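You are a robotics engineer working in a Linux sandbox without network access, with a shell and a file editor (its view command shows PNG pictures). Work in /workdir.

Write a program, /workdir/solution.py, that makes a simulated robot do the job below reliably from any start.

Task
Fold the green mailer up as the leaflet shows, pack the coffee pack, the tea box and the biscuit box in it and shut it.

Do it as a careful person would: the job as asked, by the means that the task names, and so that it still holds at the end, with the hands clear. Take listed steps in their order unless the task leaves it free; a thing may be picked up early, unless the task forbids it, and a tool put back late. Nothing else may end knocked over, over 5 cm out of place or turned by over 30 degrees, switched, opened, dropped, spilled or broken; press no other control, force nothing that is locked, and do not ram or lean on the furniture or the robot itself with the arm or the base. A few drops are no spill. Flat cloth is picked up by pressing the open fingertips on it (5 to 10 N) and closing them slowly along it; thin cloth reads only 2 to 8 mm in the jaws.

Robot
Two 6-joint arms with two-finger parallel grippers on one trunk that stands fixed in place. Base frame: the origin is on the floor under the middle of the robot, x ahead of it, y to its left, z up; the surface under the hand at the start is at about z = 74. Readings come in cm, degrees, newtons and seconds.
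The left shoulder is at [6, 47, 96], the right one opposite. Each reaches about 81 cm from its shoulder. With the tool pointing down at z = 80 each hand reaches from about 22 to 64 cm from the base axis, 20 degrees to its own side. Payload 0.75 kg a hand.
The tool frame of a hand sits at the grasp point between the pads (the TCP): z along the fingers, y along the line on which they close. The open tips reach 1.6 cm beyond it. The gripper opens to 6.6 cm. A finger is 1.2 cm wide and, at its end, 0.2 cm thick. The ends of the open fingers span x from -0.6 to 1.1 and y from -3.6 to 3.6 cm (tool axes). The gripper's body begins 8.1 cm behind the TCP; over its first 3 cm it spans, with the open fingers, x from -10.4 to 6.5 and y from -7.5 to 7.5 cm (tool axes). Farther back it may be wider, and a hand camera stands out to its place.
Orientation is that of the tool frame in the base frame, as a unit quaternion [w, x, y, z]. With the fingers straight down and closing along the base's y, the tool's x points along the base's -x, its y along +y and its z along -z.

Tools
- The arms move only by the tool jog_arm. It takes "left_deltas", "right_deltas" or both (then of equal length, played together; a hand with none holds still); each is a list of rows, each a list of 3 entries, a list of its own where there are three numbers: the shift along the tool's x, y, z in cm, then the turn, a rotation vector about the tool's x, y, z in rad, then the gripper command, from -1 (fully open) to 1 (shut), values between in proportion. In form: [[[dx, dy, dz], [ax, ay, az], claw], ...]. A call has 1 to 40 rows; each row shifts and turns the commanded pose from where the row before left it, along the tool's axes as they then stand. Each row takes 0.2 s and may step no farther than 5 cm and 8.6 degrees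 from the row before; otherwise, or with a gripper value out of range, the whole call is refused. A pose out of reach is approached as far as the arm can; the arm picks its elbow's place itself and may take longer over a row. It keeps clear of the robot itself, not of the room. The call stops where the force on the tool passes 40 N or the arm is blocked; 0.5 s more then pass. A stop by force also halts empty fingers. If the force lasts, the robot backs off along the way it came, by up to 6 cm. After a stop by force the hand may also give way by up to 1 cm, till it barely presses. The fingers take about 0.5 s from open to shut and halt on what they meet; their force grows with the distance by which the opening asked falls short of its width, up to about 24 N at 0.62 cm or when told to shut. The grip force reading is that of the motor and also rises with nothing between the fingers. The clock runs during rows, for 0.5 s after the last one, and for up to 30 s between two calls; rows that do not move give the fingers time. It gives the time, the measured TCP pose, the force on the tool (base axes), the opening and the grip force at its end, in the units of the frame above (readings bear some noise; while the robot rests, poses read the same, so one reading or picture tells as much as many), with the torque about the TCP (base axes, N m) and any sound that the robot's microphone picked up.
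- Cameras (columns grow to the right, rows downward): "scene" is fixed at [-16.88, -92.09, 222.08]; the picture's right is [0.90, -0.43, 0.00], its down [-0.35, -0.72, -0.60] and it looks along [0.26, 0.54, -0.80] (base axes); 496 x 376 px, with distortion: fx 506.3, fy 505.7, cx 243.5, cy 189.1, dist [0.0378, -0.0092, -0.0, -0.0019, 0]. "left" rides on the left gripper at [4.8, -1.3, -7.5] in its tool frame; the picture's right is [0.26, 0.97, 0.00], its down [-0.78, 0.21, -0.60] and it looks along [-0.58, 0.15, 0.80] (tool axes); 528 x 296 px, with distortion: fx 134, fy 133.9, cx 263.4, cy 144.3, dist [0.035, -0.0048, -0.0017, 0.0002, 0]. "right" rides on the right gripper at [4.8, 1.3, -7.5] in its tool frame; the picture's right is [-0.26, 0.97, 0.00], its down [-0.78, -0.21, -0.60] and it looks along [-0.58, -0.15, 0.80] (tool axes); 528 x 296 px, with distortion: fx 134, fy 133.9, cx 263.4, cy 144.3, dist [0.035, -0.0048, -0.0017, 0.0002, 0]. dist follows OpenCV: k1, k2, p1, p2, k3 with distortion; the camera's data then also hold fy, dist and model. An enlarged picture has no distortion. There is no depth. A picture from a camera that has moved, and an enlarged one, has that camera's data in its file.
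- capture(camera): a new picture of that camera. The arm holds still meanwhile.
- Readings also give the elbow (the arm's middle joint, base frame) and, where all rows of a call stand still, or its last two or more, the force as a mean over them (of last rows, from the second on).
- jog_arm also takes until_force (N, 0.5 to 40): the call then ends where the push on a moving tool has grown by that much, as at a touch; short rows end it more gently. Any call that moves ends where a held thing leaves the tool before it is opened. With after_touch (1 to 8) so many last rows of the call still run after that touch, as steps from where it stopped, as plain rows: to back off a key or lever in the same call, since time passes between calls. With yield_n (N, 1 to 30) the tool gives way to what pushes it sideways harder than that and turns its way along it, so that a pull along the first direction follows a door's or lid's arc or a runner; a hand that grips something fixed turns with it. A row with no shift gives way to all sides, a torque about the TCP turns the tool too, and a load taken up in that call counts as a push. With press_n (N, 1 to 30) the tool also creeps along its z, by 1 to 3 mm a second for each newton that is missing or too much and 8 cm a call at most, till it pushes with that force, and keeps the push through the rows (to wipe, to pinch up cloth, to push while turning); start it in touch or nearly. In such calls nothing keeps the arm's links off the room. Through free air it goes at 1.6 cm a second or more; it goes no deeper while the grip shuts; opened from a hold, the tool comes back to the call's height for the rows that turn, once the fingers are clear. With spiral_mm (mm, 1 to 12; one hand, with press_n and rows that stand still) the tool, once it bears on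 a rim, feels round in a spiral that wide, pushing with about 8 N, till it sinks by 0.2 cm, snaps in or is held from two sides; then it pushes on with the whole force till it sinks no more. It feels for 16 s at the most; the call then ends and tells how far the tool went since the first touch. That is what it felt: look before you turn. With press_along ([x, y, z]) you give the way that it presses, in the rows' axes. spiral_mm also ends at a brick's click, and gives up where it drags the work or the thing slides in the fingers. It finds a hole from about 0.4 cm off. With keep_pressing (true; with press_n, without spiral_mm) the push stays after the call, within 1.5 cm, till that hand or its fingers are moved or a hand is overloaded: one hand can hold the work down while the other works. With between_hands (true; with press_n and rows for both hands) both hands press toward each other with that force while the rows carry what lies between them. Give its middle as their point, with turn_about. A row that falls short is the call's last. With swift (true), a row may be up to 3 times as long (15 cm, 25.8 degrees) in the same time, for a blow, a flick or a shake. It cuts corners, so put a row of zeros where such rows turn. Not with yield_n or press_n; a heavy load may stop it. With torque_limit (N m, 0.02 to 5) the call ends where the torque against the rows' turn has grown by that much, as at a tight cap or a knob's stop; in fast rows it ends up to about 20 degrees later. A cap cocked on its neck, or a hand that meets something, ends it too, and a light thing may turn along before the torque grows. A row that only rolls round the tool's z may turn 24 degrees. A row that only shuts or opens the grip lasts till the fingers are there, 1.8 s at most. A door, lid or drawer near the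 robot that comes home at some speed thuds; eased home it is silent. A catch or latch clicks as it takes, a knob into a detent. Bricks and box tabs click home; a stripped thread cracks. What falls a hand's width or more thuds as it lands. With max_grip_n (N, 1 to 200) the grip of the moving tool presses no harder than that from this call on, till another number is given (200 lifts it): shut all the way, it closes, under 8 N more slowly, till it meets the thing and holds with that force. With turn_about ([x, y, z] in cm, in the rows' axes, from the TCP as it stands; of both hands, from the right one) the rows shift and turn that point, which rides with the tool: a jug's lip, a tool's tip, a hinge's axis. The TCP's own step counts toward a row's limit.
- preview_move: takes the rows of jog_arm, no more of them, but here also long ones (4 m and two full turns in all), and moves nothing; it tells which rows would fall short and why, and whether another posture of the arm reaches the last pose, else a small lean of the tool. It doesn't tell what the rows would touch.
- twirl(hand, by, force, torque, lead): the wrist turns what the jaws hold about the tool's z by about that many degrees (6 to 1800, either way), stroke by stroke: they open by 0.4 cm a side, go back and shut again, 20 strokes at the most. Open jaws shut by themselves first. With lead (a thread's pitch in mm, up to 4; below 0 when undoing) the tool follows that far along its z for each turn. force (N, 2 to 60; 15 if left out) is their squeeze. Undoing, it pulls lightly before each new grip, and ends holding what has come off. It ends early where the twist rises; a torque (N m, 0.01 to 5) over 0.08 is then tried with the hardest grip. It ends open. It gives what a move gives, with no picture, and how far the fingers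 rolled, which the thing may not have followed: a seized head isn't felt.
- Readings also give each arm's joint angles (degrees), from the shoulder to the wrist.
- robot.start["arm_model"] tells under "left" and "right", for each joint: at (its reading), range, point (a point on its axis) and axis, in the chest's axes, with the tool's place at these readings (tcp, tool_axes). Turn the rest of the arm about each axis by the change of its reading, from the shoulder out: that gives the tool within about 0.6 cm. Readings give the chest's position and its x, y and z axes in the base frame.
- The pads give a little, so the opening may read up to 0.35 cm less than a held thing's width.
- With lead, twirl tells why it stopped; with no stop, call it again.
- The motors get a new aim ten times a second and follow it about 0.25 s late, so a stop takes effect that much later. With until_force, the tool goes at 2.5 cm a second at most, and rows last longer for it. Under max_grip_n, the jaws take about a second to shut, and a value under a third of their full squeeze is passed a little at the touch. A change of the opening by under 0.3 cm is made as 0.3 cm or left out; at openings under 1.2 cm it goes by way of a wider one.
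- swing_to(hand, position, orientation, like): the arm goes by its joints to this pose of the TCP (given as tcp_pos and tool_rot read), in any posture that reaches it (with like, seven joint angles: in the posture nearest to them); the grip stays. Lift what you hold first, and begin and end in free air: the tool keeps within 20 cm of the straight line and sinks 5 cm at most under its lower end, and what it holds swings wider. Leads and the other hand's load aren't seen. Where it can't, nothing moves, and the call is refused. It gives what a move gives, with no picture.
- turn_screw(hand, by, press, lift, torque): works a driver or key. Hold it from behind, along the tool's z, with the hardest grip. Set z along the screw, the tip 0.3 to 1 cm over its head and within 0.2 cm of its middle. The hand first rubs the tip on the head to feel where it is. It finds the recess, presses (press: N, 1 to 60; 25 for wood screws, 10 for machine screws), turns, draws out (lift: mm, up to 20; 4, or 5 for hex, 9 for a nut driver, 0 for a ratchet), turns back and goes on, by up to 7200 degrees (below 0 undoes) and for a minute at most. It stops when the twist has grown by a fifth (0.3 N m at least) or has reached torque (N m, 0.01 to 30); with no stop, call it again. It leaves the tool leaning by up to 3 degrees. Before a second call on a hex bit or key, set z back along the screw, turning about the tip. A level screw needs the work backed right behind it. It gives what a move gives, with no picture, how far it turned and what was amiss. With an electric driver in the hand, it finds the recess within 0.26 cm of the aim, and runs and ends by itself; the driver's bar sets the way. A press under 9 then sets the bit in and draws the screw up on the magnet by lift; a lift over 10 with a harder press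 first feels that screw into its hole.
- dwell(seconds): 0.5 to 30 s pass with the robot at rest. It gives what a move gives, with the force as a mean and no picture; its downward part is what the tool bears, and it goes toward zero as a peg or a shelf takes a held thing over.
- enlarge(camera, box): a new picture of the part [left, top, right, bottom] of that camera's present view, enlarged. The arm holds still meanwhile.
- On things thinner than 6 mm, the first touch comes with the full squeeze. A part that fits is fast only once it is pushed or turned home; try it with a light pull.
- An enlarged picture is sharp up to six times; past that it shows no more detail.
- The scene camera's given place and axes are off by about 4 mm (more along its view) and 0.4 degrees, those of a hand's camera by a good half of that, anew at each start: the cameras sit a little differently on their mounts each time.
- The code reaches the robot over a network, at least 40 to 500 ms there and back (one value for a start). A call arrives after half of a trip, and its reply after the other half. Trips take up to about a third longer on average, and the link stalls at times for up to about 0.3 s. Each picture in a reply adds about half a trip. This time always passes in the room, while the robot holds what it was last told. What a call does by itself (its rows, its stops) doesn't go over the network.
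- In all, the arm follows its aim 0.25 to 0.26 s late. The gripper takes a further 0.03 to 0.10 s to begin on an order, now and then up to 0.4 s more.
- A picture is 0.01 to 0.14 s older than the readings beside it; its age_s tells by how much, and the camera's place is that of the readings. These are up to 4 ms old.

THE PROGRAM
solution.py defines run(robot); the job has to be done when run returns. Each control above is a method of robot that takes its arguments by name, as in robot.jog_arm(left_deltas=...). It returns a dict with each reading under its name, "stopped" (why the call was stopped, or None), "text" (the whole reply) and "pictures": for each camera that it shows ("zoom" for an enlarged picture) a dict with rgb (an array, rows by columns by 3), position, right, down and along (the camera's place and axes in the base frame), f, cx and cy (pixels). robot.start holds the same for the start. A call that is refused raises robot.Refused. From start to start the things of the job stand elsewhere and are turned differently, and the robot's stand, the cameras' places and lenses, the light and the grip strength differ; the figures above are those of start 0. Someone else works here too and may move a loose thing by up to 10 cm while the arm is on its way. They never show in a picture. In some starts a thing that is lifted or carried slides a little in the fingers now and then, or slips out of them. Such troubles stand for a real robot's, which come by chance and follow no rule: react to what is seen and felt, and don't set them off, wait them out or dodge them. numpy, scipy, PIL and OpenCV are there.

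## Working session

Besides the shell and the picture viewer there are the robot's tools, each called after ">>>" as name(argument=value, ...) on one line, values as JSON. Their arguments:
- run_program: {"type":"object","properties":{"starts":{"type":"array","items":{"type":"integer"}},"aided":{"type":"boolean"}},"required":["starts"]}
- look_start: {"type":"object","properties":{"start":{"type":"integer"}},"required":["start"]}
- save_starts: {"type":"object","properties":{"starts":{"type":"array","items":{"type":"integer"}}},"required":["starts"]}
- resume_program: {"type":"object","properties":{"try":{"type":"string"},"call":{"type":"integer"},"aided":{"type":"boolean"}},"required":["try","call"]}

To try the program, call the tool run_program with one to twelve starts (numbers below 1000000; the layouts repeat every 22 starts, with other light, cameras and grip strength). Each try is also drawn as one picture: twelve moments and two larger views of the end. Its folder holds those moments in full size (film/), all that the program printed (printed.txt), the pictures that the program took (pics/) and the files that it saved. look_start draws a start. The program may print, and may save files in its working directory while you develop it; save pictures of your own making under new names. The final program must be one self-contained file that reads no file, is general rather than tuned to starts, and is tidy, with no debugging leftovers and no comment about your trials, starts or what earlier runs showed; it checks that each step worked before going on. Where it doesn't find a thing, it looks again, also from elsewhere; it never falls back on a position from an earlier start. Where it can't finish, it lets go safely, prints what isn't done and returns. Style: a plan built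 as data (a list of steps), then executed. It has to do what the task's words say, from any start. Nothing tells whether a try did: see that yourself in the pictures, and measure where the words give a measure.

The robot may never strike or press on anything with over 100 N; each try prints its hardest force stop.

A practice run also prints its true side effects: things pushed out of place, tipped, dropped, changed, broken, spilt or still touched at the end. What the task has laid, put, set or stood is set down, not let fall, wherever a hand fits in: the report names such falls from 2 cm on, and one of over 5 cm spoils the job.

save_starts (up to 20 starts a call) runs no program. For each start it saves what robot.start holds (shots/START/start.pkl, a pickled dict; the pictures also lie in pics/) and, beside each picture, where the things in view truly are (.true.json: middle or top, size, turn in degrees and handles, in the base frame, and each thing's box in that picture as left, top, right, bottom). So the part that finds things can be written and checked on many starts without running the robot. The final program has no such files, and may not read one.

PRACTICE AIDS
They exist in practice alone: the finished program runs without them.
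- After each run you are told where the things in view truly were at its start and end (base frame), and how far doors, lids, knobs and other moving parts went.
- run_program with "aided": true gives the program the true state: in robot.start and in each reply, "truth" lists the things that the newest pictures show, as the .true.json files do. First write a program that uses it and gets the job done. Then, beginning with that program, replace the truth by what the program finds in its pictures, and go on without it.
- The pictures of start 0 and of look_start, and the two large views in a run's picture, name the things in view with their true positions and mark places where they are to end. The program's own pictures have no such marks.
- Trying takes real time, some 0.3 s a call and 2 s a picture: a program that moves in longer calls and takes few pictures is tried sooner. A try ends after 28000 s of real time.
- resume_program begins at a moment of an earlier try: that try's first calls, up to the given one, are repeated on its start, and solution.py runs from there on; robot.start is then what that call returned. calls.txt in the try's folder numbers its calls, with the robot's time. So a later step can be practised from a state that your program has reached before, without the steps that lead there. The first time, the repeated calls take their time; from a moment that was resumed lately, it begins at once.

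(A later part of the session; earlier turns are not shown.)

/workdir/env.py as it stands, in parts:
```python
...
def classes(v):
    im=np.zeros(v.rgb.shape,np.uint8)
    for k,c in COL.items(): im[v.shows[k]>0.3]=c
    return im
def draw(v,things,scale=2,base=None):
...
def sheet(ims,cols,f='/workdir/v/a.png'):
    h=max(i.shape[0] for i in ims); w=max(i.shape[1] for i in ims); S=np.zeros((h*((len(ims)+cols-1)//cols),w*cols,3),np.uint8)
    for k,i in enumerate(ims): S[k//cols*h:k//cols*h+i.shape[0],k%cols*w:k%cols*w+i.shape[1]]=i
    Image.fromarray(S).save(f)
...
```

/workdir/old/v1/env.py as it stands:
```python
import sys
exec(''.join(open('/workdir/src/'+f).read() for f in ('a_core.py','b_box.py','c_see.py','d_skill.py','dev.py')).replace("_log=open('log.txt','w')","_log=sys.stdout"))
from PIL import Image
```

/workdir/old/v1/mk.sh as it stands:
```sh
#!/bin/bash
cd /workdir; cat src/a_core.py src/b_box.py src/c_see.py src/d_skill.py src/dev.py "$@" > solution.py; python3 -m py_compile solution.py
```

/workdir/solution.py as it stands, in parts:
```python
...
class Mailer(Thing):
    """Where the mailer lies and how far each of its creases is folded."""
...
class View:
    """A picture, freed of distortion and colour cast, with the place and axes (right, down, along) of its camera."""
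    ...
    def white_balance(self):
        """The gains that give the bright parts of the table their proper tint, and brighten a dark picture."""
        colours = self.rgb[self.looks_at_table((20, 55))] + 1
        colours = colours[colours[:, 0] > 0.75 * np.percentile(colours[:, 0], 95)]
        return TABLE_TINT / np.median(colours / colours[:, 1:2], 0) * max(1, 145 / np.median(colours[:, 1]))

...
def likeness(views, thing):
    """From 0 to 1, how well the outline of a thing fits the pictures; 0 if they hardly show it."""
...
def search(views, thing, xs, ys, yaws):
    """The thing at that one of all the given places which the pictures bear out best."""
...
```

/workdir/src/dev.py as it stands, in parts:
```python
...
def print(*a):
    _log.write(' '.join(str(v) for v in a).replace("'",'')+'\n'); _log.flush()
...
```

```bash
cd /workdir && grep -n "do not agree" -B75 -A25 solution.py | sed -n 1,220p
```

```text
986-        things = [self.box] * bool(self.box) + [g for g in self.goods.values() if g.name != carried and not g.base]
987-        return min(room_distance(points).min(), *(thing.distance(points).min() for thing in things),
988-                   cdist(points, arm_points(rig.arms[other], rig.joints(other), rig.grip[other])).min() - 2)
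989-
990-    def route(self, hand, end, grip):
991-        """The plainest way by joint angles that keeps clear of everything, or else the one with most room."""
992-        arm, start = self.rig.arms[hand], self.rig.goal[hand]
993-
994-        def raised(q, by):
995-            p, R = arm.true_pose(q)
996-            higher = arm.joints_for(p + by * Z, R, q)
997-            return q if higher is None else higher
998-
999-        def room(route):
1000-            legs = [np.linspace(a, b, int(np.abs(b - a).max() / 4) + 2)[1:] for a, b in zip([start] + route, route)]
1001-            return min(self.clearance(hand, q, grip) for q in np.vstack(legs))
1002-
1003-        enough = min(3.3, self.clearance(hand, start, grip), max(self.clearance(hand, end, grip), -1.2)) - 0.3
1004-        tried = []
1005-        for via in ([], [self.rig.solve(hand, lookout(hand))]):
1006-            for first, last in ((0, 0), (3, 3), (7, 0), (0, 7), (7, 7), (15, 15)):
1007-                route = [raised(start, first)] * (first > 0) + via + [raised(end, last)] * (last > 0) + [end]
1008-                tried.append((room(route), route))
1009-                if tried[-1][0] >= enough:
1010-                    return route
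1011-        most, route = max(tried, key=lambda found: found[0])
1012-        if most < -1.5:
1013-            raise Trouble(f'the {hand} hand finds no clear way')
1014-        return route
1015-
1016-    def travel(self, hand, pose, bend=0):
1017-        """Takes a hand through free air to a pose."""
1018-        rig = self.rig
1019-        end = rig.solve(hand, pose, bend=bend)
1020-        if np.abs(end - rig.goal[hand]).max() > 0.1 or pose.grip != rig.grip[hand]:
1021-            rig.steer({hand: self.route(hand, end, pose.grip)}, {hand: pose.grip}, carrying=hand in self.load)
1022-        if hand in rig.astray or np.abs(rig.joints(hand) - end).max() > 6:
1023-            rig.swing(hand, end)
1024-
1025-    def park(self, *hands):
1026-        for hand in hands:
1027-            self.travel(hand, lookout(hand))
1028-
1029-    def picture(self, hand):
1030-        picture = self.rig.call('capture', camera=hand)['pictures'][hand]
1031-        return View(picture, self.gains[hand], self.rig.arms[hand], self.rig.joints(hand))
1032-
1033-    def overview(self):
1034-        picture = self.rig.call('capture', camera='scene')['pictures']['scene']
1035-        return View(picture, self.gains['scene']).correct(self.scene_errors)
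1036-
1037-    def close_up(self):
1038-        """The scene camera's enlarged picture of the mailer."""
1039-        pixels, size = self.scene.project(np.vstack(self.box.faces())), self.scene.rgb.shape[1::-1]
1040-        corners = np.clip([pixels.min(0) - 22, pixels.max(0) + 22], 0, size)
1041-        reply = self.rig.call('enlarge', camera='scene', box=np.int32(corners).ravel().tolist())
1042-        return View(reply['pictures']['zoom'], self.gains['scene']).correct(self.scene_errors)
1043-
1044-    def survey(self):
1045-        """Finds the blank and the goods, and learns the errors of the arms and cameras from the blank."""
1046-        rig, views, self.box = self.rig, [], None
1047-        for hand in HANDS:
1048-            rig.arms[hand].errors = np.zeros(17)
1049-            rig.swing(hand, rig.solve(hand, lookout(hand)))
1050-        rig.move({hand: lookout(hand) for hand in HANDS}, rest=3)
1051-        for hand in HANDS:
1052-            for q in [*SURVEY, rig.goal[hand]]:
1053-                rig.steer({hand: [vec(*q)]}, {hand: SHUT})
1054-                rig.learn(hand)
1055-                views.append(self.picture(hand))
1056-        scene = self.overview()
1057-        blank = search([scene] + views[::5], Mailer((0, 0, 0)),
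1058-                       np.arange(16, 52, 2), np.arange(-20, 25, 2), np.arange(-180, 180, 5))
1059-        blank = calibrate(rig.arms, views, blank)
1060-        if np.sort([likeness([view], blank) for view in views])[3] < 0.85:
1061:            raise Trouble('the pictures of the blank do not agree')
1062-        self.box = blank
1063-        self.scene_errors = calibrate_scene(self.close_up(), blank)
1064-        for name in SIZES:
1065-            self.find(name, [scene.correct(self.scene_errors)] + views)
1066-        self.seen = blank
1067-
1068-    def vantage(self, hand, v, w, leaning):
1069-        u = 9 if self.box.folds['back wall'] < 45 else 0
1070-        pose = self.box.pose((u, v * SIDE[hand], w), mirrored(hand, lean(90, leaning, -90)))
1071-        return lookout(hand, 2) if self.rig.arms[hand].joints_for(pose.p, pose.R) is None else pose
1072-
1073-    def look(self, perhaps=None):
1074-        """Finds where the mailer lies and how it is folded, with more pictures if it is not as expected.
1075-
1076-        Its folds may lie anywhere between the expected ones and those given, or else those last seen."""
1077-        hands, views = [hand for hand in HANDS if hand != self.holder], []
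1078-        other = self.seen.but(perhaps or {})
1079-        for stands, enough in zip(VANTAGES, (0.92, 0.8)):
1080-            for hand, stand in product(hands, stands):
1081-                self.travel(hand, self.vantage(hand, *stand))
1082-                views.append(self.picture(hand))
1083-            views.append(self.close_up())
1084-            box = fit_mailer(views, self.box, other, self.locked)
1085-            if likeness(views, box) < 0.92:
1086-                near = [at + np.arange(-8, 9) * step for at, step in zip(self.box.place, (1.6, 1.6, 5))]
```

```bash
cd /workdir && ls; ls src; cat mk.sh; head -60 runs/108_start1010/calls.txt | cut -c1-150; grep -n scene runs/108_start1010/calls.txt | head -20 | cut -c1-150
```

```text
__pycache__
bound.pkl
cf.py
cf2.py
cf3.py
cov.py
dry.py
e.py
e1.py
e2.py
e_bw.py
eg.py
eg2.py
env.py
es.py
es2.py
ev.py
fr3.py
gd.py
last.sh
lg.sh
lib.py
lk.py
lz.py
mk.sh
mont.py
o1.txt
o2.txt
old
oldroll.py
pics
plan.py
pr.py
rs.sh
runs
shots
show.sh
sm.py
solution.py
src
st.py
st2.sh
start0
stress.py
sub.py
t1.py
t2.py
t3.py
t4.py
t5.py
v
viz.py
x1.py
x2.py
x3.py
x4.py
x5.py
x6.py
x7.py
a_core.py
b_box.py
c_see.py
d_skill.py
dev.py
e_fold.py
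f_pack.py
g_plan.py
#!/bin/bash
# mk.sh [python lines for the dev build]; mk.sh final
cd /workdir; cat src/[a-g]_*.py > solution.py
if [ "$1" != final ]; then cat src/dev.py >> solution.py; for l in "$@"; do echo "$l" >> solution.py; done; fi
python3 -m py_compile solution.py
1 1.7 s swing_to
2 3.8 s swing_to
3 5.2 s jog_arm
4 8.6 s jog_arm
5 8.7 s capture
6 11.8 s jog_arm
7 11.9 s capture
8 16.6 s jog_arm
9 16.8 s capture
10 19.1 s jog_arm
11 19.2 s capture
12 21.9 s jog_arm
13 22.0 s capture
14 26.0 s jog_arm
15 26.1 s capture
16 28.2 s jog_arm
17 28.3 s capture
18 32.0 s jog_arm
19 32.1 s capture
20 34.0 s jog_arm
21 34.1 s capture
22 38.5 s jog_arm
23 38.5 s capture
24 42.1 s jog_arm
25 42.2 s capture
26 45.3 s jog_arm
27 45.4 s capture
28 50.1 s jog_arm
29 50.2 s capture
30 52.5 s jog_arm
31 52.6 s capture
32 55.3 s jog_arm
33 55.4 s capture
34 59.5 s jog_arm
35 59.6 s capture
36 61.7 s jog_arm
37 61.8 s capture
38 65.5 s jog_arm
39 65.6 s capture
40 67.5 s jog_arm
41 67.6 s capture
42 71.9 s jog_arm
43 72.0 s capture
44 72.2 s capture
45 98.5 s swing_to
46 99.4 s swing_to
47 100.8 s jog_arm
48 104.2 s jog_arm
49 104.3 s capture
50 107.6 s jog_arm
51 107.7 s capture
52 112.3 s jog_arm
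53 112.4 s capture
54 114.7 s jog_arm
55 114.8 s capture
56 117.5 s jog_arm
57 117.5 s capture
58 121.6 s jog_arm
59 121.7 s capture
60 123.8 s jog_arm
```

```bash
cd /workdir && cat src/c_see.py
```

```text
# ---------------------------------------------------------------- pictures

TABLE_TINT = vec(1.05, 1, 0.89)


def hues(rgb):
    """Redness, blueness and brightness of a picture, as logarithms that are zero for the table."""
    r, g, b = np.moveaxis(rgb[::4, ::4], -1, 0)
    beige = rgb[::4, ::4][(b > 0.6 * r) & (b < r) & (r > 0.93 * g) & (r < 1.25 * g) & (g > 60)]
    table = np.median(beige / beige[:, 1:2], 0) * np.percentile(beige[:, 1], 70) if len(beige) else 160 * TABLE_TINT
    red, green, blue = np.moveaxis(np.log((cv2.GaussianBlur(rgb, (0, 0), 0.7) + 10) / (table + 10)), -1, 0)
    return red - green, blue - green, green


def is_green(rgb):
    return rgb[..., 1] - np.maximum(rgb[..., 0], rgb[..., 2]) > 0.11 * (rgb[..., 1] + 12)


def blobs(mask):
    """The mask without its specks, each of its patches filled up to its hull."""
    mask = cv2.morphologyEx(np.uint8(mask), cv2.MORPH_OPEN, np.ones((3, 3)))
    mask = cv2.morphologyEx(mask, cv2.MORPH_CLOSE, np.ones((5, 5)))
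    for outline in cv2.findContours(mask, cv2.RETR_EXTERNAL, cv2.CHAIN_APPROX_SIMPLE)[0]:
        cv2.fillConvexPoly(mask, cv2.convexHull(outline), 1)
    return mask > 0


def sort_colours(rgb):
    """For each pixel, whether it shows the mailer, one of its cut edges, one of the goods, or something pale."""
    red, blue, light = hues(rgb)
    green = is_green(rgb) & (red < -0.13) & (light > -2.2)
    yellow = blobs((blue < -0.35) & (blue < -2.2 * red) & (red > -0.08)) & ~green
    scarlet = blobs((red > 0.38) & (blue > -0.3 * red)) & ~green & ~yellow
    fringed = cv2.dilate(np.uint8(yellow | scarlet), np.ones((3, 3))) > 0
    brown = blobs((red > 0.075 - 0.015 * light) & (red + 0.7 * blue > 0.07) & ~fringed) & ~green & ~fringed
    pale = (light > -0.85) & ~(green | yellow | scarlet)
    bare = pale & (np.abs(red) < 0.1) & (np.abs(blue + 0.04) < 0.17) & ~brown
    tint = np.where(light > -1.7, np.clip(red, -0.35, 0), -0.35).astype(np.float32)
    cut = np.clip(cv2.morphologyEx(tint, cv2.MORPH_TOPHAT, np.ones((7, 7))) / 0.15 - 0.3, 0, 1)
    cut *= cv2.blur(np.float32(green), (9, 9)) > 0.3
    masks = {'mailer': green, 'tea box': yellow, 'biscuit box': scarlet, 'coffee pack': brown,
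             'pale': pale, 'bare': bare, 'cut': cut}
    return {name: np.float32(mask) for name, mask in masks.items()}


class View:
    """A picture, freed of distortion and colour cast, with the place and axes (right, down, along) of its camera."""

    def __init__(self, picture, gains=1, arm=None, q=None):
        self.focus = vec(picture['f'], picture.get('fy', picture['f']))
        self.centre = vec(picture['cx'], picture['cy'])
        self.rgb = np.float32(picture['rgb']) * np.float32(gains)
        if picture.get('dist') is not None:
            lens = np.vstack([np.column_stack([np.diag(self.focus), self.centre]), Z])
            self.rgb = cv2.undistort(self.rgb, lens, np.array(picture['dist'], float))
        self.shows = sort_colours(self.rgb)
        self.given = (np.array(picture['position'], float),
                      np.column_stack([picture[k] for k in ('right', 'down', 'along')]).astype(float))
        self.arm, self.q, self.camera = arm, q, self.given
        if arm:
            p, R = arm.read_pose(q)
            self.mount = R.T @ (self.given[0] - p), R.T @ self.given[1]
            self.correct(arm.errors)

    def correct(self, errors):
        """Puts the camera where it truly is, by the errors of its arm or, if it is fixed, by its own."""
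        if self.arm:
            p, R = self.arm.true_pose(self.q, errors)
            self.camera = p + R @ (self.mount[0] + errors[14:17]), R @ turn_by(errors[11:14]) @ self.mount[1]
        else:
            self.camera = self.given[0] + errors[:3], turn_by(errors[3:]) @ self.given[1]
        return self

    def project(self, points):
        d = (points - self.camera[0]) @ self.camera[1]
        return d[..., :2] / np.maximum(d[..., 2:], 1e-3) * self.focus + self.centre

    def colours(self, pixels):
        """Colours at pixel positions; black outside the picture."""
        at = [pixels[..., 1], pixels[..., 0]]
        return np.stack([map_coordinates(self.rgb[..., c], at, order=1) for c in range(3)], -1)

    def rays(self):
        rows, columns = np.indices(self.rgb.shape[:2])
        rays = np.dstack([(np.dstack([columns, rows]) - self.centre) / self.focus, np.ones(rows.shape)])
        return rays @ self.camera[1].T / np.linalg.norm(rays, axis=2, keepdims=True)

    def looks_at_table(self, within):
        """For each pixel, whether its ray meets the table's plane so near to the table's middle, in x and in y."""
        origin, rays = self.camera[0], self.rays()
        ground = origin + rays * (TABLE - origin[2]) / np.minimum(rays[..., 2:], -1e-3)
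        return (np.abs(ground[..., :2] - (40, 0)) <= within).all(2)

    def white_balance(self):
        """The gains that give the bright parts of the table their proper tint, and brighten a dark picture."""
        colours = self.rgb[self.looks_at_table((20, 55))] + 1
        colours = colours[colours[:, 0] > 0.75 * np.percentile(colours[:, 0], 95)]
        return TABLE_TINT / np.median(colours / colours[:, 1:2], 0) * max(1, 145 / np.median(colours[:, 1]))

    def evidence(self, thing):
        """For each pixel, how far it speaks for a thing (up to 1) or against it (-1).

        Seen from above, glare can make the goods as pale as the table; in the box all that is pale is glare.
        Patches that reach beyond the table do not count."""
        shows = self.shows
        if thing.name == 'mailer':
            return shows['mailer'] - shows['bare']
        patches = cv2.connectedComponents(np.uint8(shows[thing.name]))[1]
        outside = np.isin(patches, patches[~self.looks_at_table((45, 64))])
        others = ['mailer', 'tea box', 'biscuit box'] + ['coffee pack'] * (thing.name != 'biscuit box')
        steep = self.rays()[..., 2] < -cos(28)
        against = np.max([shows['bare'] * np.where(steep, 0.2, 1), *(shows[name] for name in others)], 0)
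        if thing.base:
            against = np.where(shows['pale'], -0.5, against)
        return np.where(patches > 0, ~outside, -against).astype(np.float32)

    def cover(self, thing):
        """Mask of the pixels that a thing would cover."""
        mask = np.zeros(self.rgb.shape[:2], np.uint8)
        for face in thing.faces():
            d = (face - self.camera[0]) @ self.camera[1]
            ahead = d[:, 2] > 1
            if not ahead.all():
                cut = ahead != np.roll(ahead, -1)
                a, b = d[cut], np.roll(d, -1, 0)[cut]
                d = np.vstack([d[ahead], a + (b - a) * (1 - a[:, 2:]) / (b - a)[:, 2:]])
            if len(d):
                pixels = np.int32(16 * (d[:, :2] / d[:, 2:] * self.focus + self.centre))
                cv2.fillConvexPoly(mask, cv2.convexHull(pixels), 1, shift=4)
        return mask

    def pixel_size(self, thing):
        return np.linalg.norm(thing.origin - self.camera[0]) / self.focus[0]


def agreement(views, thing):
    """A function that tells by how many square cm the pictures bear out a guess at this thing."""
    pictures = [(view, view.evidence(thing), view.pixel_size(thing) ** 2) for view in views]

    def score(guess):
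        masks = [view.cover(guess) for view, _, _ in pictures]
        return sum(cv2.mean(evidence, mask)[0] * cv2.countNonZero(mask) * area
                   for (_, evidence, area), mask in zip(pictures, masks))
    return score


def likeness(views, thing):
    """From 0 to 1, how well the outline of a thing fits the pictures; 0 if they hardly show it."""
    right = wrong = 0.0
    for view in views:
        evidence, mask, size = view.evidence(thing), view.cover(thing), view.pixel_size(thing)
        gap = cv2.distanceTransform(1 - mask, cv2.DIST_L2, 3) * size
        right += (evidence[mask > 0] > 0).sum() * size ** 2
        wrong += ((evidence[(gap > 0) & (gap < 2.5)] == 1).sum() - evidence[mask > 0].clip(max=0).sum()) * size ** 2
    return right / (right + wrong) if right > 12 else 0.0


def climb(score, x, moves, scales):
    """Goes uphill by ever smaller moves."""
    best = score(x)
    for scale in scales:
        start = None
        while start is not x:
            start = x
            for move in (sign * scale * np.asarray(m) for m in moves for sign in (1, -1)):
                while (there := score(x + move)) > best + 1e-3:
                    x, best = x + move, there
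    return x, best


def search(views, thing, xs, ys, yaws):
    """The thing at that one of all the given places which the pictures bear out best."""
    rng = np.random.default_rng(0)
    faces = thing.at((0, 0, 0)).faces()
    sizes = np.array([np.sort(np.ptp(face, axis=0))[1:].prod() for face in faces])
    points = np.vstack([rng.dirichlet(np.full(len(face), 0.3), count) @ face
                        for face, count in zip(faces, np.int32(min(260 / sizes.sum(), 1) * sizes) + 1)])
    shifts = np.array(list(product(xs, ys, [0])), float)
    scores = np.zeros((len(yaws), len(shifts)))
    for view in views:
        evidence = np.pad(view.evidence(thing), 1)
        for i, yaw in enumerate(yaws):
            pixels = view.project(points @ turn(Z, yaw).T + shifts[:, None])
            column, row = np.int32(np.clip(pixels + 1.5, 0, np.array(evidence.shape[::-1]) - 1)).T
            scores[i] += evidence[row, column].sum(0)
    guesses = [thing.at((*shifts[j, :2], yaw)) for j, yaw in zip(scores.argmax(1), yaws)]
    return max(guesses, key=agreement(views, guesses[scores.max(1).argmax()]))


def fit_good(views, good):
    """Fits the place of one of the goods to pictures."""
    score = agreement(views, good)
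    return good.at(climb(lambda x: score(good.at(x)), good.place, np.diag([1, 1, 10.0]), (1, 0.4, 0.15, 0.06))[0])


# ---------------------------------------------------------------- the mailer's edges

EDGE_SPACING = 0.5


def panel_edges():
    """Points along the panels' outlines: panel number, place, outward direction, and whether no crease is there."""
    samples = []
    for i, (name, panel) in enumerate(PANELS.items()):
        middle = panel.outline.mean(0)
        joined = [HULLS[other] for other in PANELS if other == panel.parent or PANELS[other].parent == name]
        for a, b in zip(panel.outline, np.roll(panel.outline, -1, 0)):
            out = unit([b[1] - a[1], a[0] - b[0]])
            out *= np.sign(out @ (a - middle))
            count = max(1, int(np.linalg.norm(b - a) / EDGE_SPACING))
            for at in a + (b - a) * (np.arange(count)[:, None] + 0.5) / count:
                samples.append((i, (*at, 0), (*out, 0), min((hull @ (*at, 1)).max() for hull in joined) > 0.1))
    return map(np.array, zip(*samples))


EDGE_PANEL, EDGE_AT, EDGE_OUT, EDGE_CUT = panel_edges()
Match = namedtuple('Match', 'panel at pixel normal')


def placed(mailer, panel, at):
    """Points of the flat blank, carried along by their panels."""
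    turns, shifts = map(np.array, zip(*mailer.frames.values()))
    return np.einsum('nij,nj->ni', turns[panel], at) + shifts[panel]


def meets_card(mailer, origin, rays):
    """Whether each ray meets a panel."""
    meets = np.zeros(len(rays), bool)
    for name, (R, t) in mailer.frames.items():
        o, d, hull = (origin - t) @ R, rays @ R, HULLS[name]
        s = (CARD / 2 - o[2]) / np.where(np.abs(d[:, 2]) < 1e-9, 1e-9, d[:, 2])
        meets |= (s > 0) & (((o[:2] + s[:, None] * d[:, :2]) @ hull[:, :2].T + hull[:, 2]).max(1) < 0.1)
    return meets


def silhouette(view, mailer):
    """The edge points that stand out against the room: panel, place, pixel and outward normal."""
    origin, axes = view.camera
    middle = EDGE_AT + Z * CARD / 2
    points = placed(mailer, EDGE_PANEL, middle)
    out, along, up = (placed(mailer, EDGE_PANEL, middle + d) - points for d in (EDGE_OUT, np.cross(EDGE_OUT, Z), Z))
    rays = points - origin
    far = np.linalg.norm(rays, axis=1, keepdims=True)
    beside = np.cross(along, rays)
    beside *= np.sign((beside * out).sum(1, keepdims=True)) / np.linalg.norm(beside, axis=1, keepdims=True)
    free = rays @ axes[:, 2] > 0.4 * far[:, 0]
    for gap in (0.25, 0.25 + 2.5 * far / view.focus[0]):
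        free &= ~meets_card(mailer, origin, rays + beside * gap)
    face = np.sign((beside * up).sum(1, keepdims=True)) * CARD / 2
    points, at = (points + face * up)[free], (middle + face * Z)[free]
    pixel = view.project(points)
    run = view.project(points + 0.05 * along[free]) - pixel
    normal = run[:, ::-1] * (1, -1) / (np.linalg.norm(run, axis=1, keepdims=True) + 1e-9)
    normal *= np.sign(((view.project(points + 0.05 * beside[free]) - pixel) * normal).sum(1, keepdims=True))
    return Match(EDGE_PANEL[free], at, pixel, normal)


def match_edges(view, mailer, reach):
    """Finds where the green ends within so many pixels of the mailer's silhouette."""
    guess = silhouette(view, mailer)
    steps = np.arange(-reach - 3, reach + 3.01, 0.5)
    colours = view.colours(guess.pixel[:, None] + steps[None, :, None] * guess.normal[:, None])
    found, offsets = [], []
    for i, (g, c) in enumerate(zip(is_green(colours), colours)):
        ends = [k for k in np.flatnonzero(g[:-1] & ~g[1:]) if 6 <= k < len(g) - 7
                and g[k - 5:k].all() and not g[k + 2:k + 7].any() and c[k + 6].sum() > 1.25 * c[k - 5].sum()]
        if ends:
            k = min(ends, key=lambda k: abs(steps[k]))
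            rise = c[k + 6] - c[k - 5]
            share = np.clip((c[k - 5:k + 7] - c[k - 5]) @ rise / (rise @ rise), 0, 1)
            found.append(i)
            offsets.append(steps[k + 6] - 0.5 * (share.sum() - 0.5))
    panel, at, pixel, normal = (a[np.array(found, int)] for a in guess)
    return Match(panel, at, pixel + normal * np.reshape(offsets, (-1, 1)), normal)


def misfits(views, matches, mailer, scale):
    """How many pixels each matched edge point is off, with the weight of the large errors cut down."""
    errors = np.concatenate([((view.project(placed(mailer, m.panel, m.at)) - m.pixel) * m.normal).sum(1)
                             for view, m in zip(views, matches)])
    return np.sign(errors) * scale * np.sqrt(np.log1p((0.5 * errors / scale) ** 2))


def settle(views, start, spread, apply, reaches):
    """Fits numbers, known to lie near start, to the mailer's edges; apply makes a mailer of them."""
    def residuals(x):
        return np.r_[misfits(views, matches, apply(x), max(reach / 6, 0.3)), (x - start) / spread]

    x = start
    for reach in reaches:
        mailer = apply(x)
        matches = [match_edges(view, mailer, reach) for view in views]
        x = least_squares(residuals, x, method='lm', max_nfev=8 * len(x), xtol=1e-4, ftol=1e-4).x
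    return x


def calibrate(arms, views, blank):
    """Fits both arms' errors and the blank's place to the hands' pictures of the flat blank."""
    def apply(x):
        arms['left'].errors, arms['right'].errors = np.split(x[3:], 2)
        for view in views:
            view.correct(view.arm.errors)
        return blank.at(x[:3])

    start, spread = np.r_[blank.place, np.zeros(34)], np.r_[3, 3, 5, Arm.SPREAD, Arm.SPREAD]
    return apply(settle(views, start, spread, apply, (24, 18, 12, 6, 3, 2)))


def calibrate_scene(view, blank):
    """The errors of the fixed camera's place and turn, from its picture of the blank."""
    def apply(x):
        view.correct(x)
        return blank

    return settle([view], np.zeros(6), vec(0.6, 0.6, 0.6, 0.5, 0.5, 0.5), apply, (16, 8, 4, 2))


def cut_edge_support(views, mailer):
    """A function that tells how many cm of a guess's cut edges run along the tan lines in the pictures."""
    lines = [cv2.GaussianBlur(cv2.dilate(view.shows['cut'], np.ones((3, 3))), (0, 0), 0.25 / view.pixel_size(mailer))
             for view in views]

    def score(guess):
        points = placed(guess, EDGE_PANEL[EDGE_CUT], EDGE_AT[EDGE_CUT] + Z * CARD / 2)
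        return EDGE_SPACING * sum(map_coordinates(line, view.project(points).T[::-1], order=1).sum()
                                  for view, line in zip(views, lines))
    return score


def fit_mailer(views, expected, before, locked):
    """Fits the mailer's place, and those of its folds that are creased but not locked, to pictures.

    What they don't show stays as expected; what was to change may be anywhere on its way."""
    names = [name for name in FOLDS if name not in locked and (expected.folds[name] or before.folds[name])]
    start, old = (np.r_[box.place, [box.folds[name] for name in names]] for box in (expected, before))
    slack = np.r_[1, 1, 4, np.full(len(names), 6.0)] + np.abs(start - old) / 3
    basis = dict(zip(['x', 'y', 'yaw'] + names, np.diag([1, 1, 3] + [8.0] * len(names))))
    moves = list(basis.values())
    pairs = [basis[a] - basis[b] for a, b in zip(names, names[1:]) if (PANELS[a].axis == PANELS[b].axis).all()]
    areas, lines = agreement(views, expected), cut_edge_support(views, expected)

    def apply(x):
        return Mailer(x[:3], {**expected.folds, **dict(zip(names, x[3:]))})

    def score(x):
        guess = apply(x)
        return areas(guess) + lines(guess) - 3 * np.log1p(((x - start) / slack) ** 2).sum()

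    def sweep(x):
        for i in range(3, len(x)):
            angles = np.arange(min(start[i], old[i]) - 32, max(start[i], old[i]) + 33, 8)
            x = max([x] + [np.r_[x[:i], angle, x[i + 1:]] for angle in angles], key=score)
        return x

    firsts = np.linspace(start, old, 3 if np.abs(start - old).max() > 2 else 1)
    firsts = [*firsts, *(climb(score, x, moves[:3], [1])[0] for x in firsts)]
    x = max((climb(score, sweep(x), moves, [1]) for x in firsts), key=lambda found: found[1])[0]
    x = climb(score, sweep(x), moves + pairs, (1, 0.4))[0]
    return apply(settle(views, x, np.r_[1, 1, 3, np.full(len(names), 3.0)], apply, (5, 3, 2)))
```

```bash
cd /workdir && cat src/g_plan.py; cat env.py; cat mont.py; cat sub.py; ls runs/108_start1010/pics | grep png | sed -n 1,75p | tr '\n' ' '; cat runs/108_start1010/pics/006_left.json
```

```text
# ---------------------------------------------------------------- the plan

# act(job) does a step and done(job) tells whether it is done. folds are the angles at which the
# creases should then come to rest; the mailer is looked at afterwards unless they are None.
# needs names an earlier step that must still hold; locks are the folds that the step fixes for good.
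Step = namedtuple('Step', 'name act done folds needs locks', defaults=[None, None, ()])
TRIES = 10


def do(skill, *args):
    return lambda job: skill(job, *args)


def folded(least):
    return lambda job: all(job.box.folds[name] >= angle for name, angle in least.items())


def either(*checks):
    return lambda job: any(check(job) for check in checks)


def ear_steps(hand, place):
    return [Step(f'fold the {hand} {end} ear in', do(Job.fold_ear, hand, end, top, place),
                 folded({f'{hand} {end} ear': 62}), {f'{hand} {end} ear': rest})
            for end, top, rest in (('back', 158, 85), ('front', 152, 92))]


def side_steps(hand, place):
    outer, inner = hand + ' outer wall', hand + ' inner wall'
    upright = dict.fromkeys([outer, inner, hand + ' front ear', hand + ' back ear', 'front wall', 'back wall'], 90)
    return [Step(f'curl the {hand} side', do(Job.curl_side, hand, place), folded({outer: 35, inner: 15}),
                 {outer: 50, inner: 31}),
            Step(f'roll and lock the {hand} side', do(Job.roll_side, hand, place),
                 lambda job: inner in job.locked and job.box.folds[outer] > 80, upright,
                 needs=f'curl the {hand} side', locks=upright)]


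def packing_step(name, depth, v=None):
    return Step(f'pack the {name}', do(Job.pack, name, depth, v), do(Job.is_packed, name),
                needs='set the tray straight')


def shoving_step(name):
    return Step(f'push the {name} to its wall', do(Job.shove, name),
                lambda job: job.outer_edge(name) > PACKED_EDGE - 0.35)


def room_step(name):
    return Step(f'leave room for a wing beside the {name}', do(Job.draw_in, name),
                lambda job: job.outer_edge(name) < PACKED_EDGE + 0.4)


def make_plan():
    near, far, middle, outmost, closing = (31.5, -2, 0), (43.5, -2, 0), (39.5, 1, 0), (51.5, 0, 0), (37, -3, -5)
    facing = {'left': (42, -2, -12), 'right': (42, -2, 12)}
    wings_in = {'lid': 27, 'left wing': 72, 'right wing': 72}
    return [
        Step('find the blank and the goods', Job.survey, lambda job: job.seen is not None),
        *(Step(f'set the {name} aside', do(Job.set_aside, name), do(Job.is_aside, name)) for name in SIZES),
        Step('lay the blank straight', do(Job.lay_blank, near), do(Job.lies_at, near, (1.5, 2, 5)), {}),
        Step('lift the right wing', Job.lift_wing, either(folded({'right wing': 10}), folded({'back wall': 10})),
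             {'right wing': 16}),
        Step('bend the front wall', Job.bend_front_wall, folded({'front wall': 9}), {'front wall': 18},
             needs='lift the right wing'),
        Step('raise the back wall', Job.raise_back_wall, folded({'back wall': 68}),
             {'back wall': 86, 'lid': 3, 'left back ear': -35, 'right back ear': -35}, needs='lift the right wing'),
        Step('push the blank outward', do(Job.push_blank, far), do(Job.lies_at, far + 2 * X, (4, 5, 10)), {}),
        Step('raise the front wall', Job.raise_front_wall, folded({'front wall': 58}), {'front wall': 76}),
        *ear_steps('right', facing['right']),
        *ear_steps('left', facing['left']),
        *side_steps('left', facing['left']),
        Step('lean the lid back', Job.lean_lid_back, lambda job: job.box.folds['lid'] < -15, {'lid': -30}),
        *side_steps('right', facing['right']),
        Step('set the tray straight', do(Job.carry_to, middle),
             lambda job: not job.holder and job.lies_at(middle, (2.5, 2.5, 6)), {}),
        packing_step('coffee pack', 2.1, 3.3),
        shoving_step('coffee pack'),
        packing_step('tea box', 2.0, -3.1),
        shoving_step('tea box'),
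        packing_step('biscuit box', 1.0),
        *map(room_step, SIZES),
        Step('crease the flap', Job.crease_flap, folded({'flap': 40}), {'flap': 54}),
        Step('fold the wings in', do(Job.fold_wings, outmost), folded(wings_in),
             {'lid': 37, 'left wing': 86, 'right wing': 86}),
        Step('draw the box near', do(Job.draw_near, closing), lambda job: job.box.place[0] < 41, {}),
        Step('tuck the flap in', Job.tuck_flap, folded({'lid': 58, 'flap': 85}), {'lid': 70, 'flap': 104},
             needs='fold the wings in'),
        Step('press the lid shut', Job.press_lid, folded({'lid': 85, 'flap': 80}), {'lid': 89, 'flap': 91},
             needs='tuck the flap in'),
    ]


def attempt(name, *actions):
    """Does things in turn, up to the first that gets into trouble; tells whether all went well."""
    try:
        for action in actions:
            action()
    except Trouble as trouble:
        print(f'{name}: {trouble}')
        return False
    return True


def perform(job, step):
    """Tries a step once, and looks at what came of it."""
    if not attempt(step.name, lambda: step.act(job)):
        attempt('letting go', job.let_go)
        seen = not job.seen or attempt('looking', lambda: job.look(step.folds))
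    else:
        seen = step.folds is None or attempt('looking', lambda: job.note(step.folds), job.look)
    if not seen:
        job.box = job.seen


def execute(job, plan):
    """Works through the plan; gives the steps that are left undone."""
    names, tries, i = [step.name for step in plan], Counter(), 0
    while i < len(plan):
        step = plan[i]
        if step.done(job):
            job.locked.update(step.locks)
            if step.locks:
                job.note(step.locks)
            i += 1
        elif tries[i] == TRIES:
            break
        elif step.needs and not plan[names.index(step.needs)].done(job):
            tries[i] += 1
            i = names.index(step.needs)
        else:
            tries[i] += 1
            perform(job, step)
    return plan[i:]


def run(robot):
    job = Job(robot)
    undone = execute(job, make_plan())
    attempt('clearing the hands', job.unclamp, lambda: job.park(*HANDS))
    if undone:
        print('Not done: ' + '; '.join(step.name for step in undone))
    else:
        print('The mailer is folded, packed and shut.')
import sys,glob,json
exec(''.join(open(f).read() for f in sorted(glob.glob('/workdir/src/[a-g]_*.py'))+['/workdir/src/dev.py']).replace("_log=open('log.txt','w')","_log=sys.stdout"))
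from PIL import Image

GAINS={}
def views_of(m):
    out=[]
    for n,arm,cam,pic,q in m:
        v=View(pic,pic.get('gains',GAINS.get(arm or 'scene',1))); v.camera=cam; v.hand=arm; v.n=n; v.q=q; out.append(v)
    return out
COL={'mailer':(0,200,0),'tea box':(255,255,0),'biscuit box':(255,0,0),'coffee pack':(130,60,0),'bare':(200,200,200),'cut':(255,0,255)}
def classes(v):
    im=np.zeros(v.rgb.shape,np.uint8)
    for k,c in COL.items(): im[v.shows[k]>0.3]=c
    return im
def draw(v,things,scale=2,base=None):
    im=cv2.resize(np.uint8(np.clip(v.rgb,0,255)) if base is None else base,None,fx=scale,fy=scale,interpolation=cv2.INTER_CUBIC if base is None else cv2.INTER_NEAREST)
    for t,c in things:
        if isinstance(t,Good):
            C=t.corners(); segs=[(C[i],C[j]) for i in range(8) for j in range(i) if bin(i^j).count('1')==1]
        else: segs=[(a,b) for f in t.faces() for a,b in zip(f,np.roll(f,-1,0))]
        for a,b in segs:
            P=np.linspace(a,b,6); P=P[(P-v.camera[0])@v.camera[1][:,2]>1]
            if len(P)>1: cv2.polylines(im,[np.int32(np.clip((v.project(P)+.5)*scale-.5,-1e4,1e4)*16)],False,c,1,cv2.LINE_AA,4)
    return im
def sheet(ims,cols,f='/workdir/v/a.png'):
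    h=max(i.shape[0] for i in ims); w=max(i.shape[1] for i in ims); S=np.zeros((h*((len(ims)+cols-1)//cols),w*cols,3),np.uint8)
    for k,i in enumerate(ims): S[k//cols*h:k//cols*h+i.shape[0],k%cols*w:k%cols*w+i.shape[1]]=i
    Image.fromarray(S).save(f)
from builtins import print
import sys
from PIL import Image, ImageDraw
def mont(files,cols,out,scale=1.0):
    ims=[Image.open(f).convert('RGB') for f in files]
    w=max(i.size[0] for i in ims);h=max(i.size[1] for i in ims)
    w=int(w*scale);h=int(h*scale)
    rows=(len(ims)+cols-1)//cols
    W=Image.new('RGB',(w*cols,h*rows))
    for k,(i,f) in enumerate(zip(ims,files)):
        i=i.resize((int(i.size[0]*scale),int(i.size[1]*scale)),Image.LANCZOS)
        ImageDraw.Draw(i).text((3,3),f.split('/')[-1],fill=(255,255,0))
        W.paste(i,(w*(k%cols),h*(k//cols)))
    W.save(out)
if __name__=='__main__':
    mont(sys.argv[3:],int(sys.argv[1]),'/workdir/v/m.png',float(sys.argv[2]))
def sub(f,a,b,n=1):
    f={'a':'a_core','b':'b_box','c':'c_see','d':'d_skill','e':'e_fold','f':'f_pack','g':'g_plan','v':'dev'}[f]; f=f'/workdir/src/{f}.py'
    s=open(f).read(); assert a in s,(f,a); open(f,'w').write(s.replace(a,b) if n==0 else s.replace(a,b,n))
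def between(f,a,b,new):
    f={'a':'a_core','b':'b_box','c':'c_see','d':'d_skill','e':'e_fold','f':'f_pack','g':'g_plan','v':'dev'}[f]; f=f'/workdir/src/{f}.py'
    s=open(f).read(); i=s.index(a); j=s.index(b,i+1) if b else len(s); open(f,'w').write(s[:i]+new+s[j:])
000_left.png 000_right.png 000_scene.png 006_left.png 009_left.png 011_left.png 014_left.png 016_left.png 019_left.png 021_left.png 024_left.png 026_left.png 029_left.png 031_right.png 034_right.png 036_right.png 039_right.png 041_right.png 044_right.png 046_right.png 049_right.png 051_right.png 054_right.png 055_scene.png 062_left.png 064_left.png 067_left.png 069_left.png 071_left.png 074_left.png 076_left.png 078_left.png 081_left.png 083_left.png 086_right.png 088_right.png 091_right.png 093_right.png 095_right.png 098_right.png 100_right.png 102_right.png 104_right.png 107_right.png 108_scene.png 114_left.png 116_left.png 119_left.png 121_left.png 123_left.png 125_left.png 128_left.png 130_left.png 132_left.png 134_left.png 137_right.png 139_right.png 141_right.png 143_right.png 146_right.png 148_right.png 150_right.png 152_right.png 154_right.png 157_right.png 158_scene.png 159_zoom.png 164_left.png 166_left.png 168_left.png 182_left.png 184_left.png 188_right.png 190_right.png 192_right.png {"position": [34.41, 13.0, 95.28], "right": [0.4781, 0.7851, -0.3938], "down": [0.5582, 0.0744, 0.8263], "along": [0.6781, -0.6149, -0.4027], "f": 134.0, "cx": 263.4, "cy": 144.3, "fy": 133.9, "dist": [0.035, -0.0048, -0.0017, 0.0002, 0], "model": "radial", "age_s": 0.049}
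```

```bash
cd /workdir && grep -n "gains" solution.py | head; grep -n "^SURVEY" -A12 solution.py; cat > sv.py <<'EOF'
from env import *
import glob,os,sys
def load(f):
    d=json.load(open(f[:-4]+'.json')); d['rgb']=np.array(Image.open(f).convert('RGB')); return d
def surveys(run):
    fs=sorted(glob.glob(run+'/pics/*.png'),key=lambda f:(int(os.path.basename(f).split('_')[0]),f))
    gains={c:View(load(f'{run}/pics/000_{c}.png')).white_balance() for c in ('left','right','scene')}
    fs=[f for f in fs if not os.path.basename(f).startswith('000')]
    out=[]
    while len(fs)>=21 and fs[20].endswith('scene.png') and all(f.endswith('left.png') for f in fs[:10]):
        out.append([View(load(f),gains[f.split('_')[-1][:-4]]) for f in fs[:21]]); fs=fs[21:]
    return out
if __name__=='__main__':
    for k,S in enumerate(surveys(sys.argv[1])):
        views,scene=S[:20],S[20]
        b=search([scene]+views[::5],Mailer((0,0,0)),np.arange(16,52,2),np.arange(-20,25,2),np.arange(-180,180,5))
        print(k,b.place,np.round([likeness([v],b) for v in S],2))
        if k==0: sheet([draw(v,[(b,(255,0,255))],1) for v in [scene]+views[::5]]+[classes(scene)],3)
EOF
python3 sv.py runs/108_start1010
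```

```text
632:    def __init__(self, picture, gains=1, arm=None, q=None):
635:        self.rgb = np.float32(picture['rgb']) * np.float32(gains)
678:        """The gains that give the bright parts of the table their proper tint, and brighten a dark picture."""
684:        """For each pixel, how far it speaks for a thing (up to 1) or against it (-1).
695:        against = np.max([shows['bare'] * np.where(steep, 0.2, 1), *(shows[name] for name in others)], 0)
697:            against = np.where(shows['pale'], -0.5, against)
698:        return np.where(patches > 0, ~outside, -against).astype(np.float32)
820:    """The edge points that stand out against the room: panel, place, pixel and outward normal."""
973:        self.gains = {camera: View(picture).white_balance() for camera, picture in robot.start['pictures'].items()}
1031:        return View(picture, self.gains[hand], self.rig.arms[hand], self.rig.joints(hand))
948:SURVEY = [(44, 19, 100, 29, 30, -18), (31, 10, 120, 60, 35, 15), (46, 33, 73, 37, 45, -74),
949-          (23, 26, 95, 55, 51, -115), (55, 40, 48, 3, 80, -78), (45, 9, 114, 0, 50, 20),
950-          (58, 32, 73, 4, 67, 10), (44, 24, 91, 10, 36, 86), (62, 20, 104, -35, 32, 115)]
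951-# From where a hand looks at the mailer, first and when in doubt: v and w of its fingertips, and its lean.
952-VANTAGES = [[(19, 21, 18), (29, 15, 52)], [(27, 29, 30)]]
953-LOOKOUTS = [(25, 42, 108), (44, 36, 104), (33, 20, 108)]
954-
955-
956-def lookout(hand, number=0):
957-    """A pose high over the hand's own side of the table; the first is where it waits."""
958-    return Pose(vec(*LOOKOUTS[number]) * (1, SIDE[hand], 1), DOWN, SHUT)
959-
960-
0 [  36.    8. -130.] [0.81 0.83 0.44 0.79 0.87 0.87 0.81 0.94 0.93 0.78 0.82 0.7  0.76 0.79 0.82 0.93 0.82 0.82 0.79 0.81 0.85]
1 [  38.    8. -135.] [0.81 0.83 0.42 0.79 0.89 0.88 0.85 0.91 0.92 0.8  0.76 0.74 0.76 0.77 0.83 0.92 0.85 0.83 0.79 0.8  0.85]
2 [30.  6. -5.] [0.83 0.83 0.45 0.83 0.84 0.85 0.86 0.92 0.93 0.8  0.8  0.84 0.76 0.82 0.85 0.89 0.82 0.84 0.79 0.78 0.92]
```

View /workdir/v/a.png

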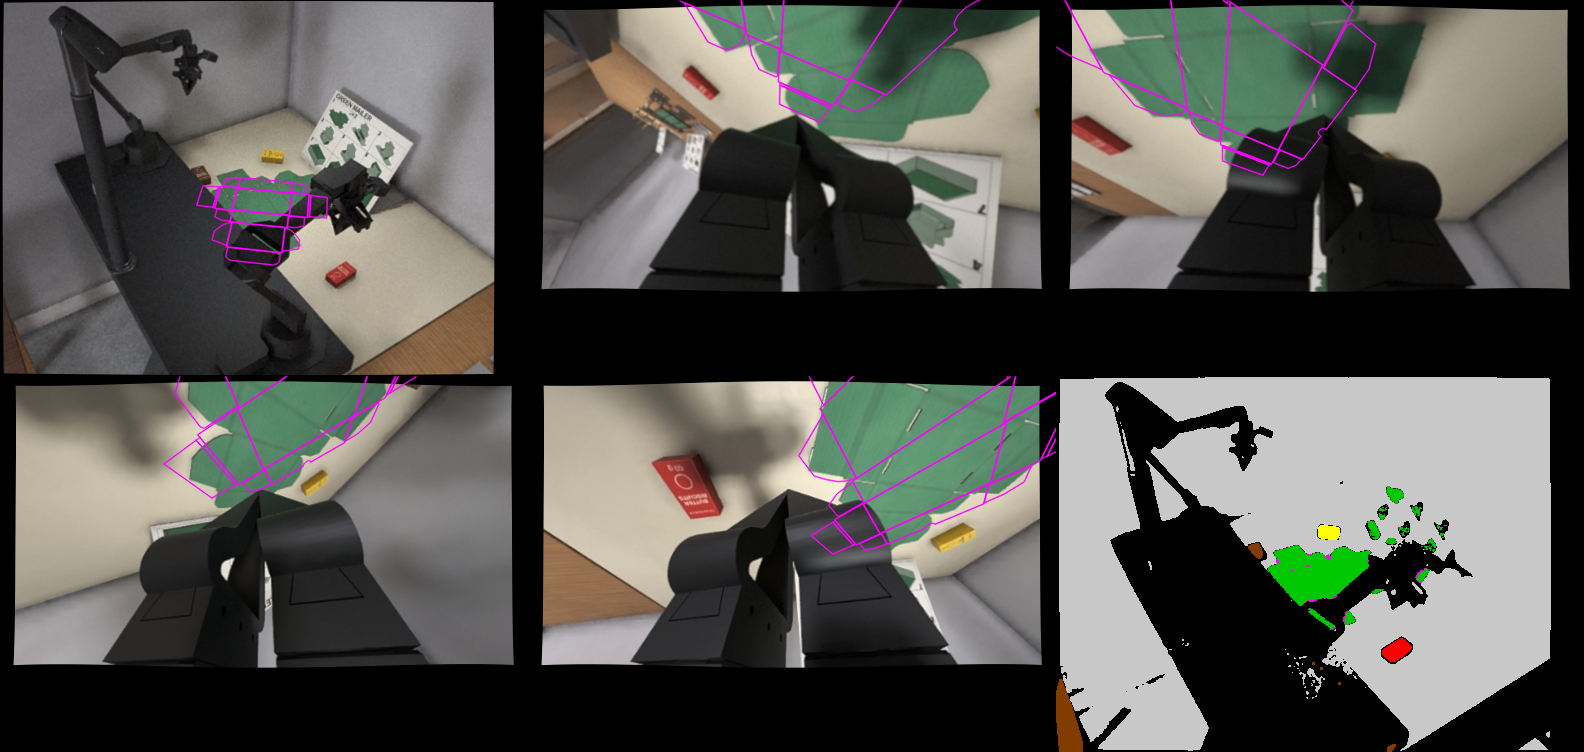

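```bash
cd /workdir && ls runs | sed 's/_start.*//' | sort -n | uniq -c | tail -22 | tr '\n' ';'; nproc; python3 - <<'EOF'
import glob,json
for f in sorted(glob.glob('/workdir/shots/3[0-2]*/pics/*scene.true.json'))[:3]:
    print(f, open(f).read()[:700])
EOF
```

```text
      8 082;      8 083;      6 084;      1 085;      1 086;      1 087;      1 088;      1 089;      1 090;      1 091;      1 092;      1 093;      8 094;     12 095;      2 096;      5 097;     12 098;     12 099;     12 100;     12 101;     12 107;     12 108;2
/workdir/shots/300/pics/000_scene.true.json {"time_s": 0.0, "things": [{"name": "green mailer", "centre": [23.4, 2.0, 74.1], "size": [20.6, 12.3, 0.3], "yaw": -87.0, "tilt": 0, "foot_top_z": [74.0, 74.3], "box": [189, 171, 243, 238]}, {"name": "coffee pack", "centre": [27.8, 34.9, 75.6], "size": [5.2, 8.8, 3.2], "yaw": -55.0, "tilt": 0, "foot_top_z": [74.0, 77.2], "box": [202, 104, 225, 130]}, {"name": "green mailer inside", "top": [23.8, 2.0, 74.3], "size": [16.2, 9.6], "yaw": -87.0}, {"name": "tea box", "centre": [50.0, 24.1, 75.5], "size": [5.0, 8.5, 3.0], "yaw": -42.0, "tilt": 0, "foot_top_z": [74.0, 77.0], "box": [280, 120, 309, 148]}, {"name": "biscuit box", "centre": [35.2, -31.9, 75.3], "size": [4.8, 9.0, 2.6], "yaw": -60.0, "
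/workdir/shots/301/pics/000_scene.true.json {"time_s": 0.0, "things": [{"name": "green mailer", "centre": [29.6, 1.2, 74.1], "size": [20.6, 12.3, 0.3], "yaw": -89.0, "tilt": 0, "foot_top_z": [74.0, 74.3], "box": [209, 197, 269, 252]}, {"name": "coffee pack", "centre": [29.1, 33.3, 75.6], "size": [5.2, 8.8, 3.2], "yaw": 150.0, "tilt": 0, "foot_top_z": [74.0, 77.2], "box": [177, 158, 194, 183]}, {"name": "green mailer inside", "top": [30.0, 1.2, 74.3], "size": [16.2, 9.6], "yaw": -89.0}, {"name": "tea box", "centre": [43.7, 31.6, 75.5], "size": [5.0, 8.5, 3.0], "yaw": -93.0, "tilt": 0, "foot_top_z": [74.0, 77.0], "box": [205, 144, 231, 166]}, {"name": "biscuit box", "centre": [41.7, -30.3, 75.3], "size": [4.8, 9.0, 2.6], "yaw": -145.0, 
/workdir/shots/302/pics/000_scene.true.json {"time_s": 0.0, "things": [{"name": "green mailer", "centre": [34.1, 9.1, 74.1], "size": [20.6, 12.3, 0.3], "yaw": -82.0, "tilt": 0, "foot_top_z": [74.0, 74.3], "box": [162, 176, 228, 236]}, {"name": "coffee pack", "centre": [54.4, 32.6, 75.6], "size": [5.2, 8.8, 3.2], "yaw": -35.0, "tilt": 0, "foot_top_z": [74.0, 77.2], "box": [235, 130, 260, 156]}, {"name": "green mailer inside", "top": [34.4, 9.2, 74.3], "size": [16.2, 9.6], "yaw": -82.0}, {"name": "tea box", "centre": [37.3, 47.6, 75.5], "size": [5.0, 8.5, 3.0], "yaw": -147.0, "tilt": 0, "foot_top_z": [74.0, 77.0], "box": [174, 116, 202, 137]}, {"name": "biscuit box", "centre": [49.1, -30.5, 75.3], "size": [4.8, 9.0, 2.6], "yaw": 144.0, 
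```

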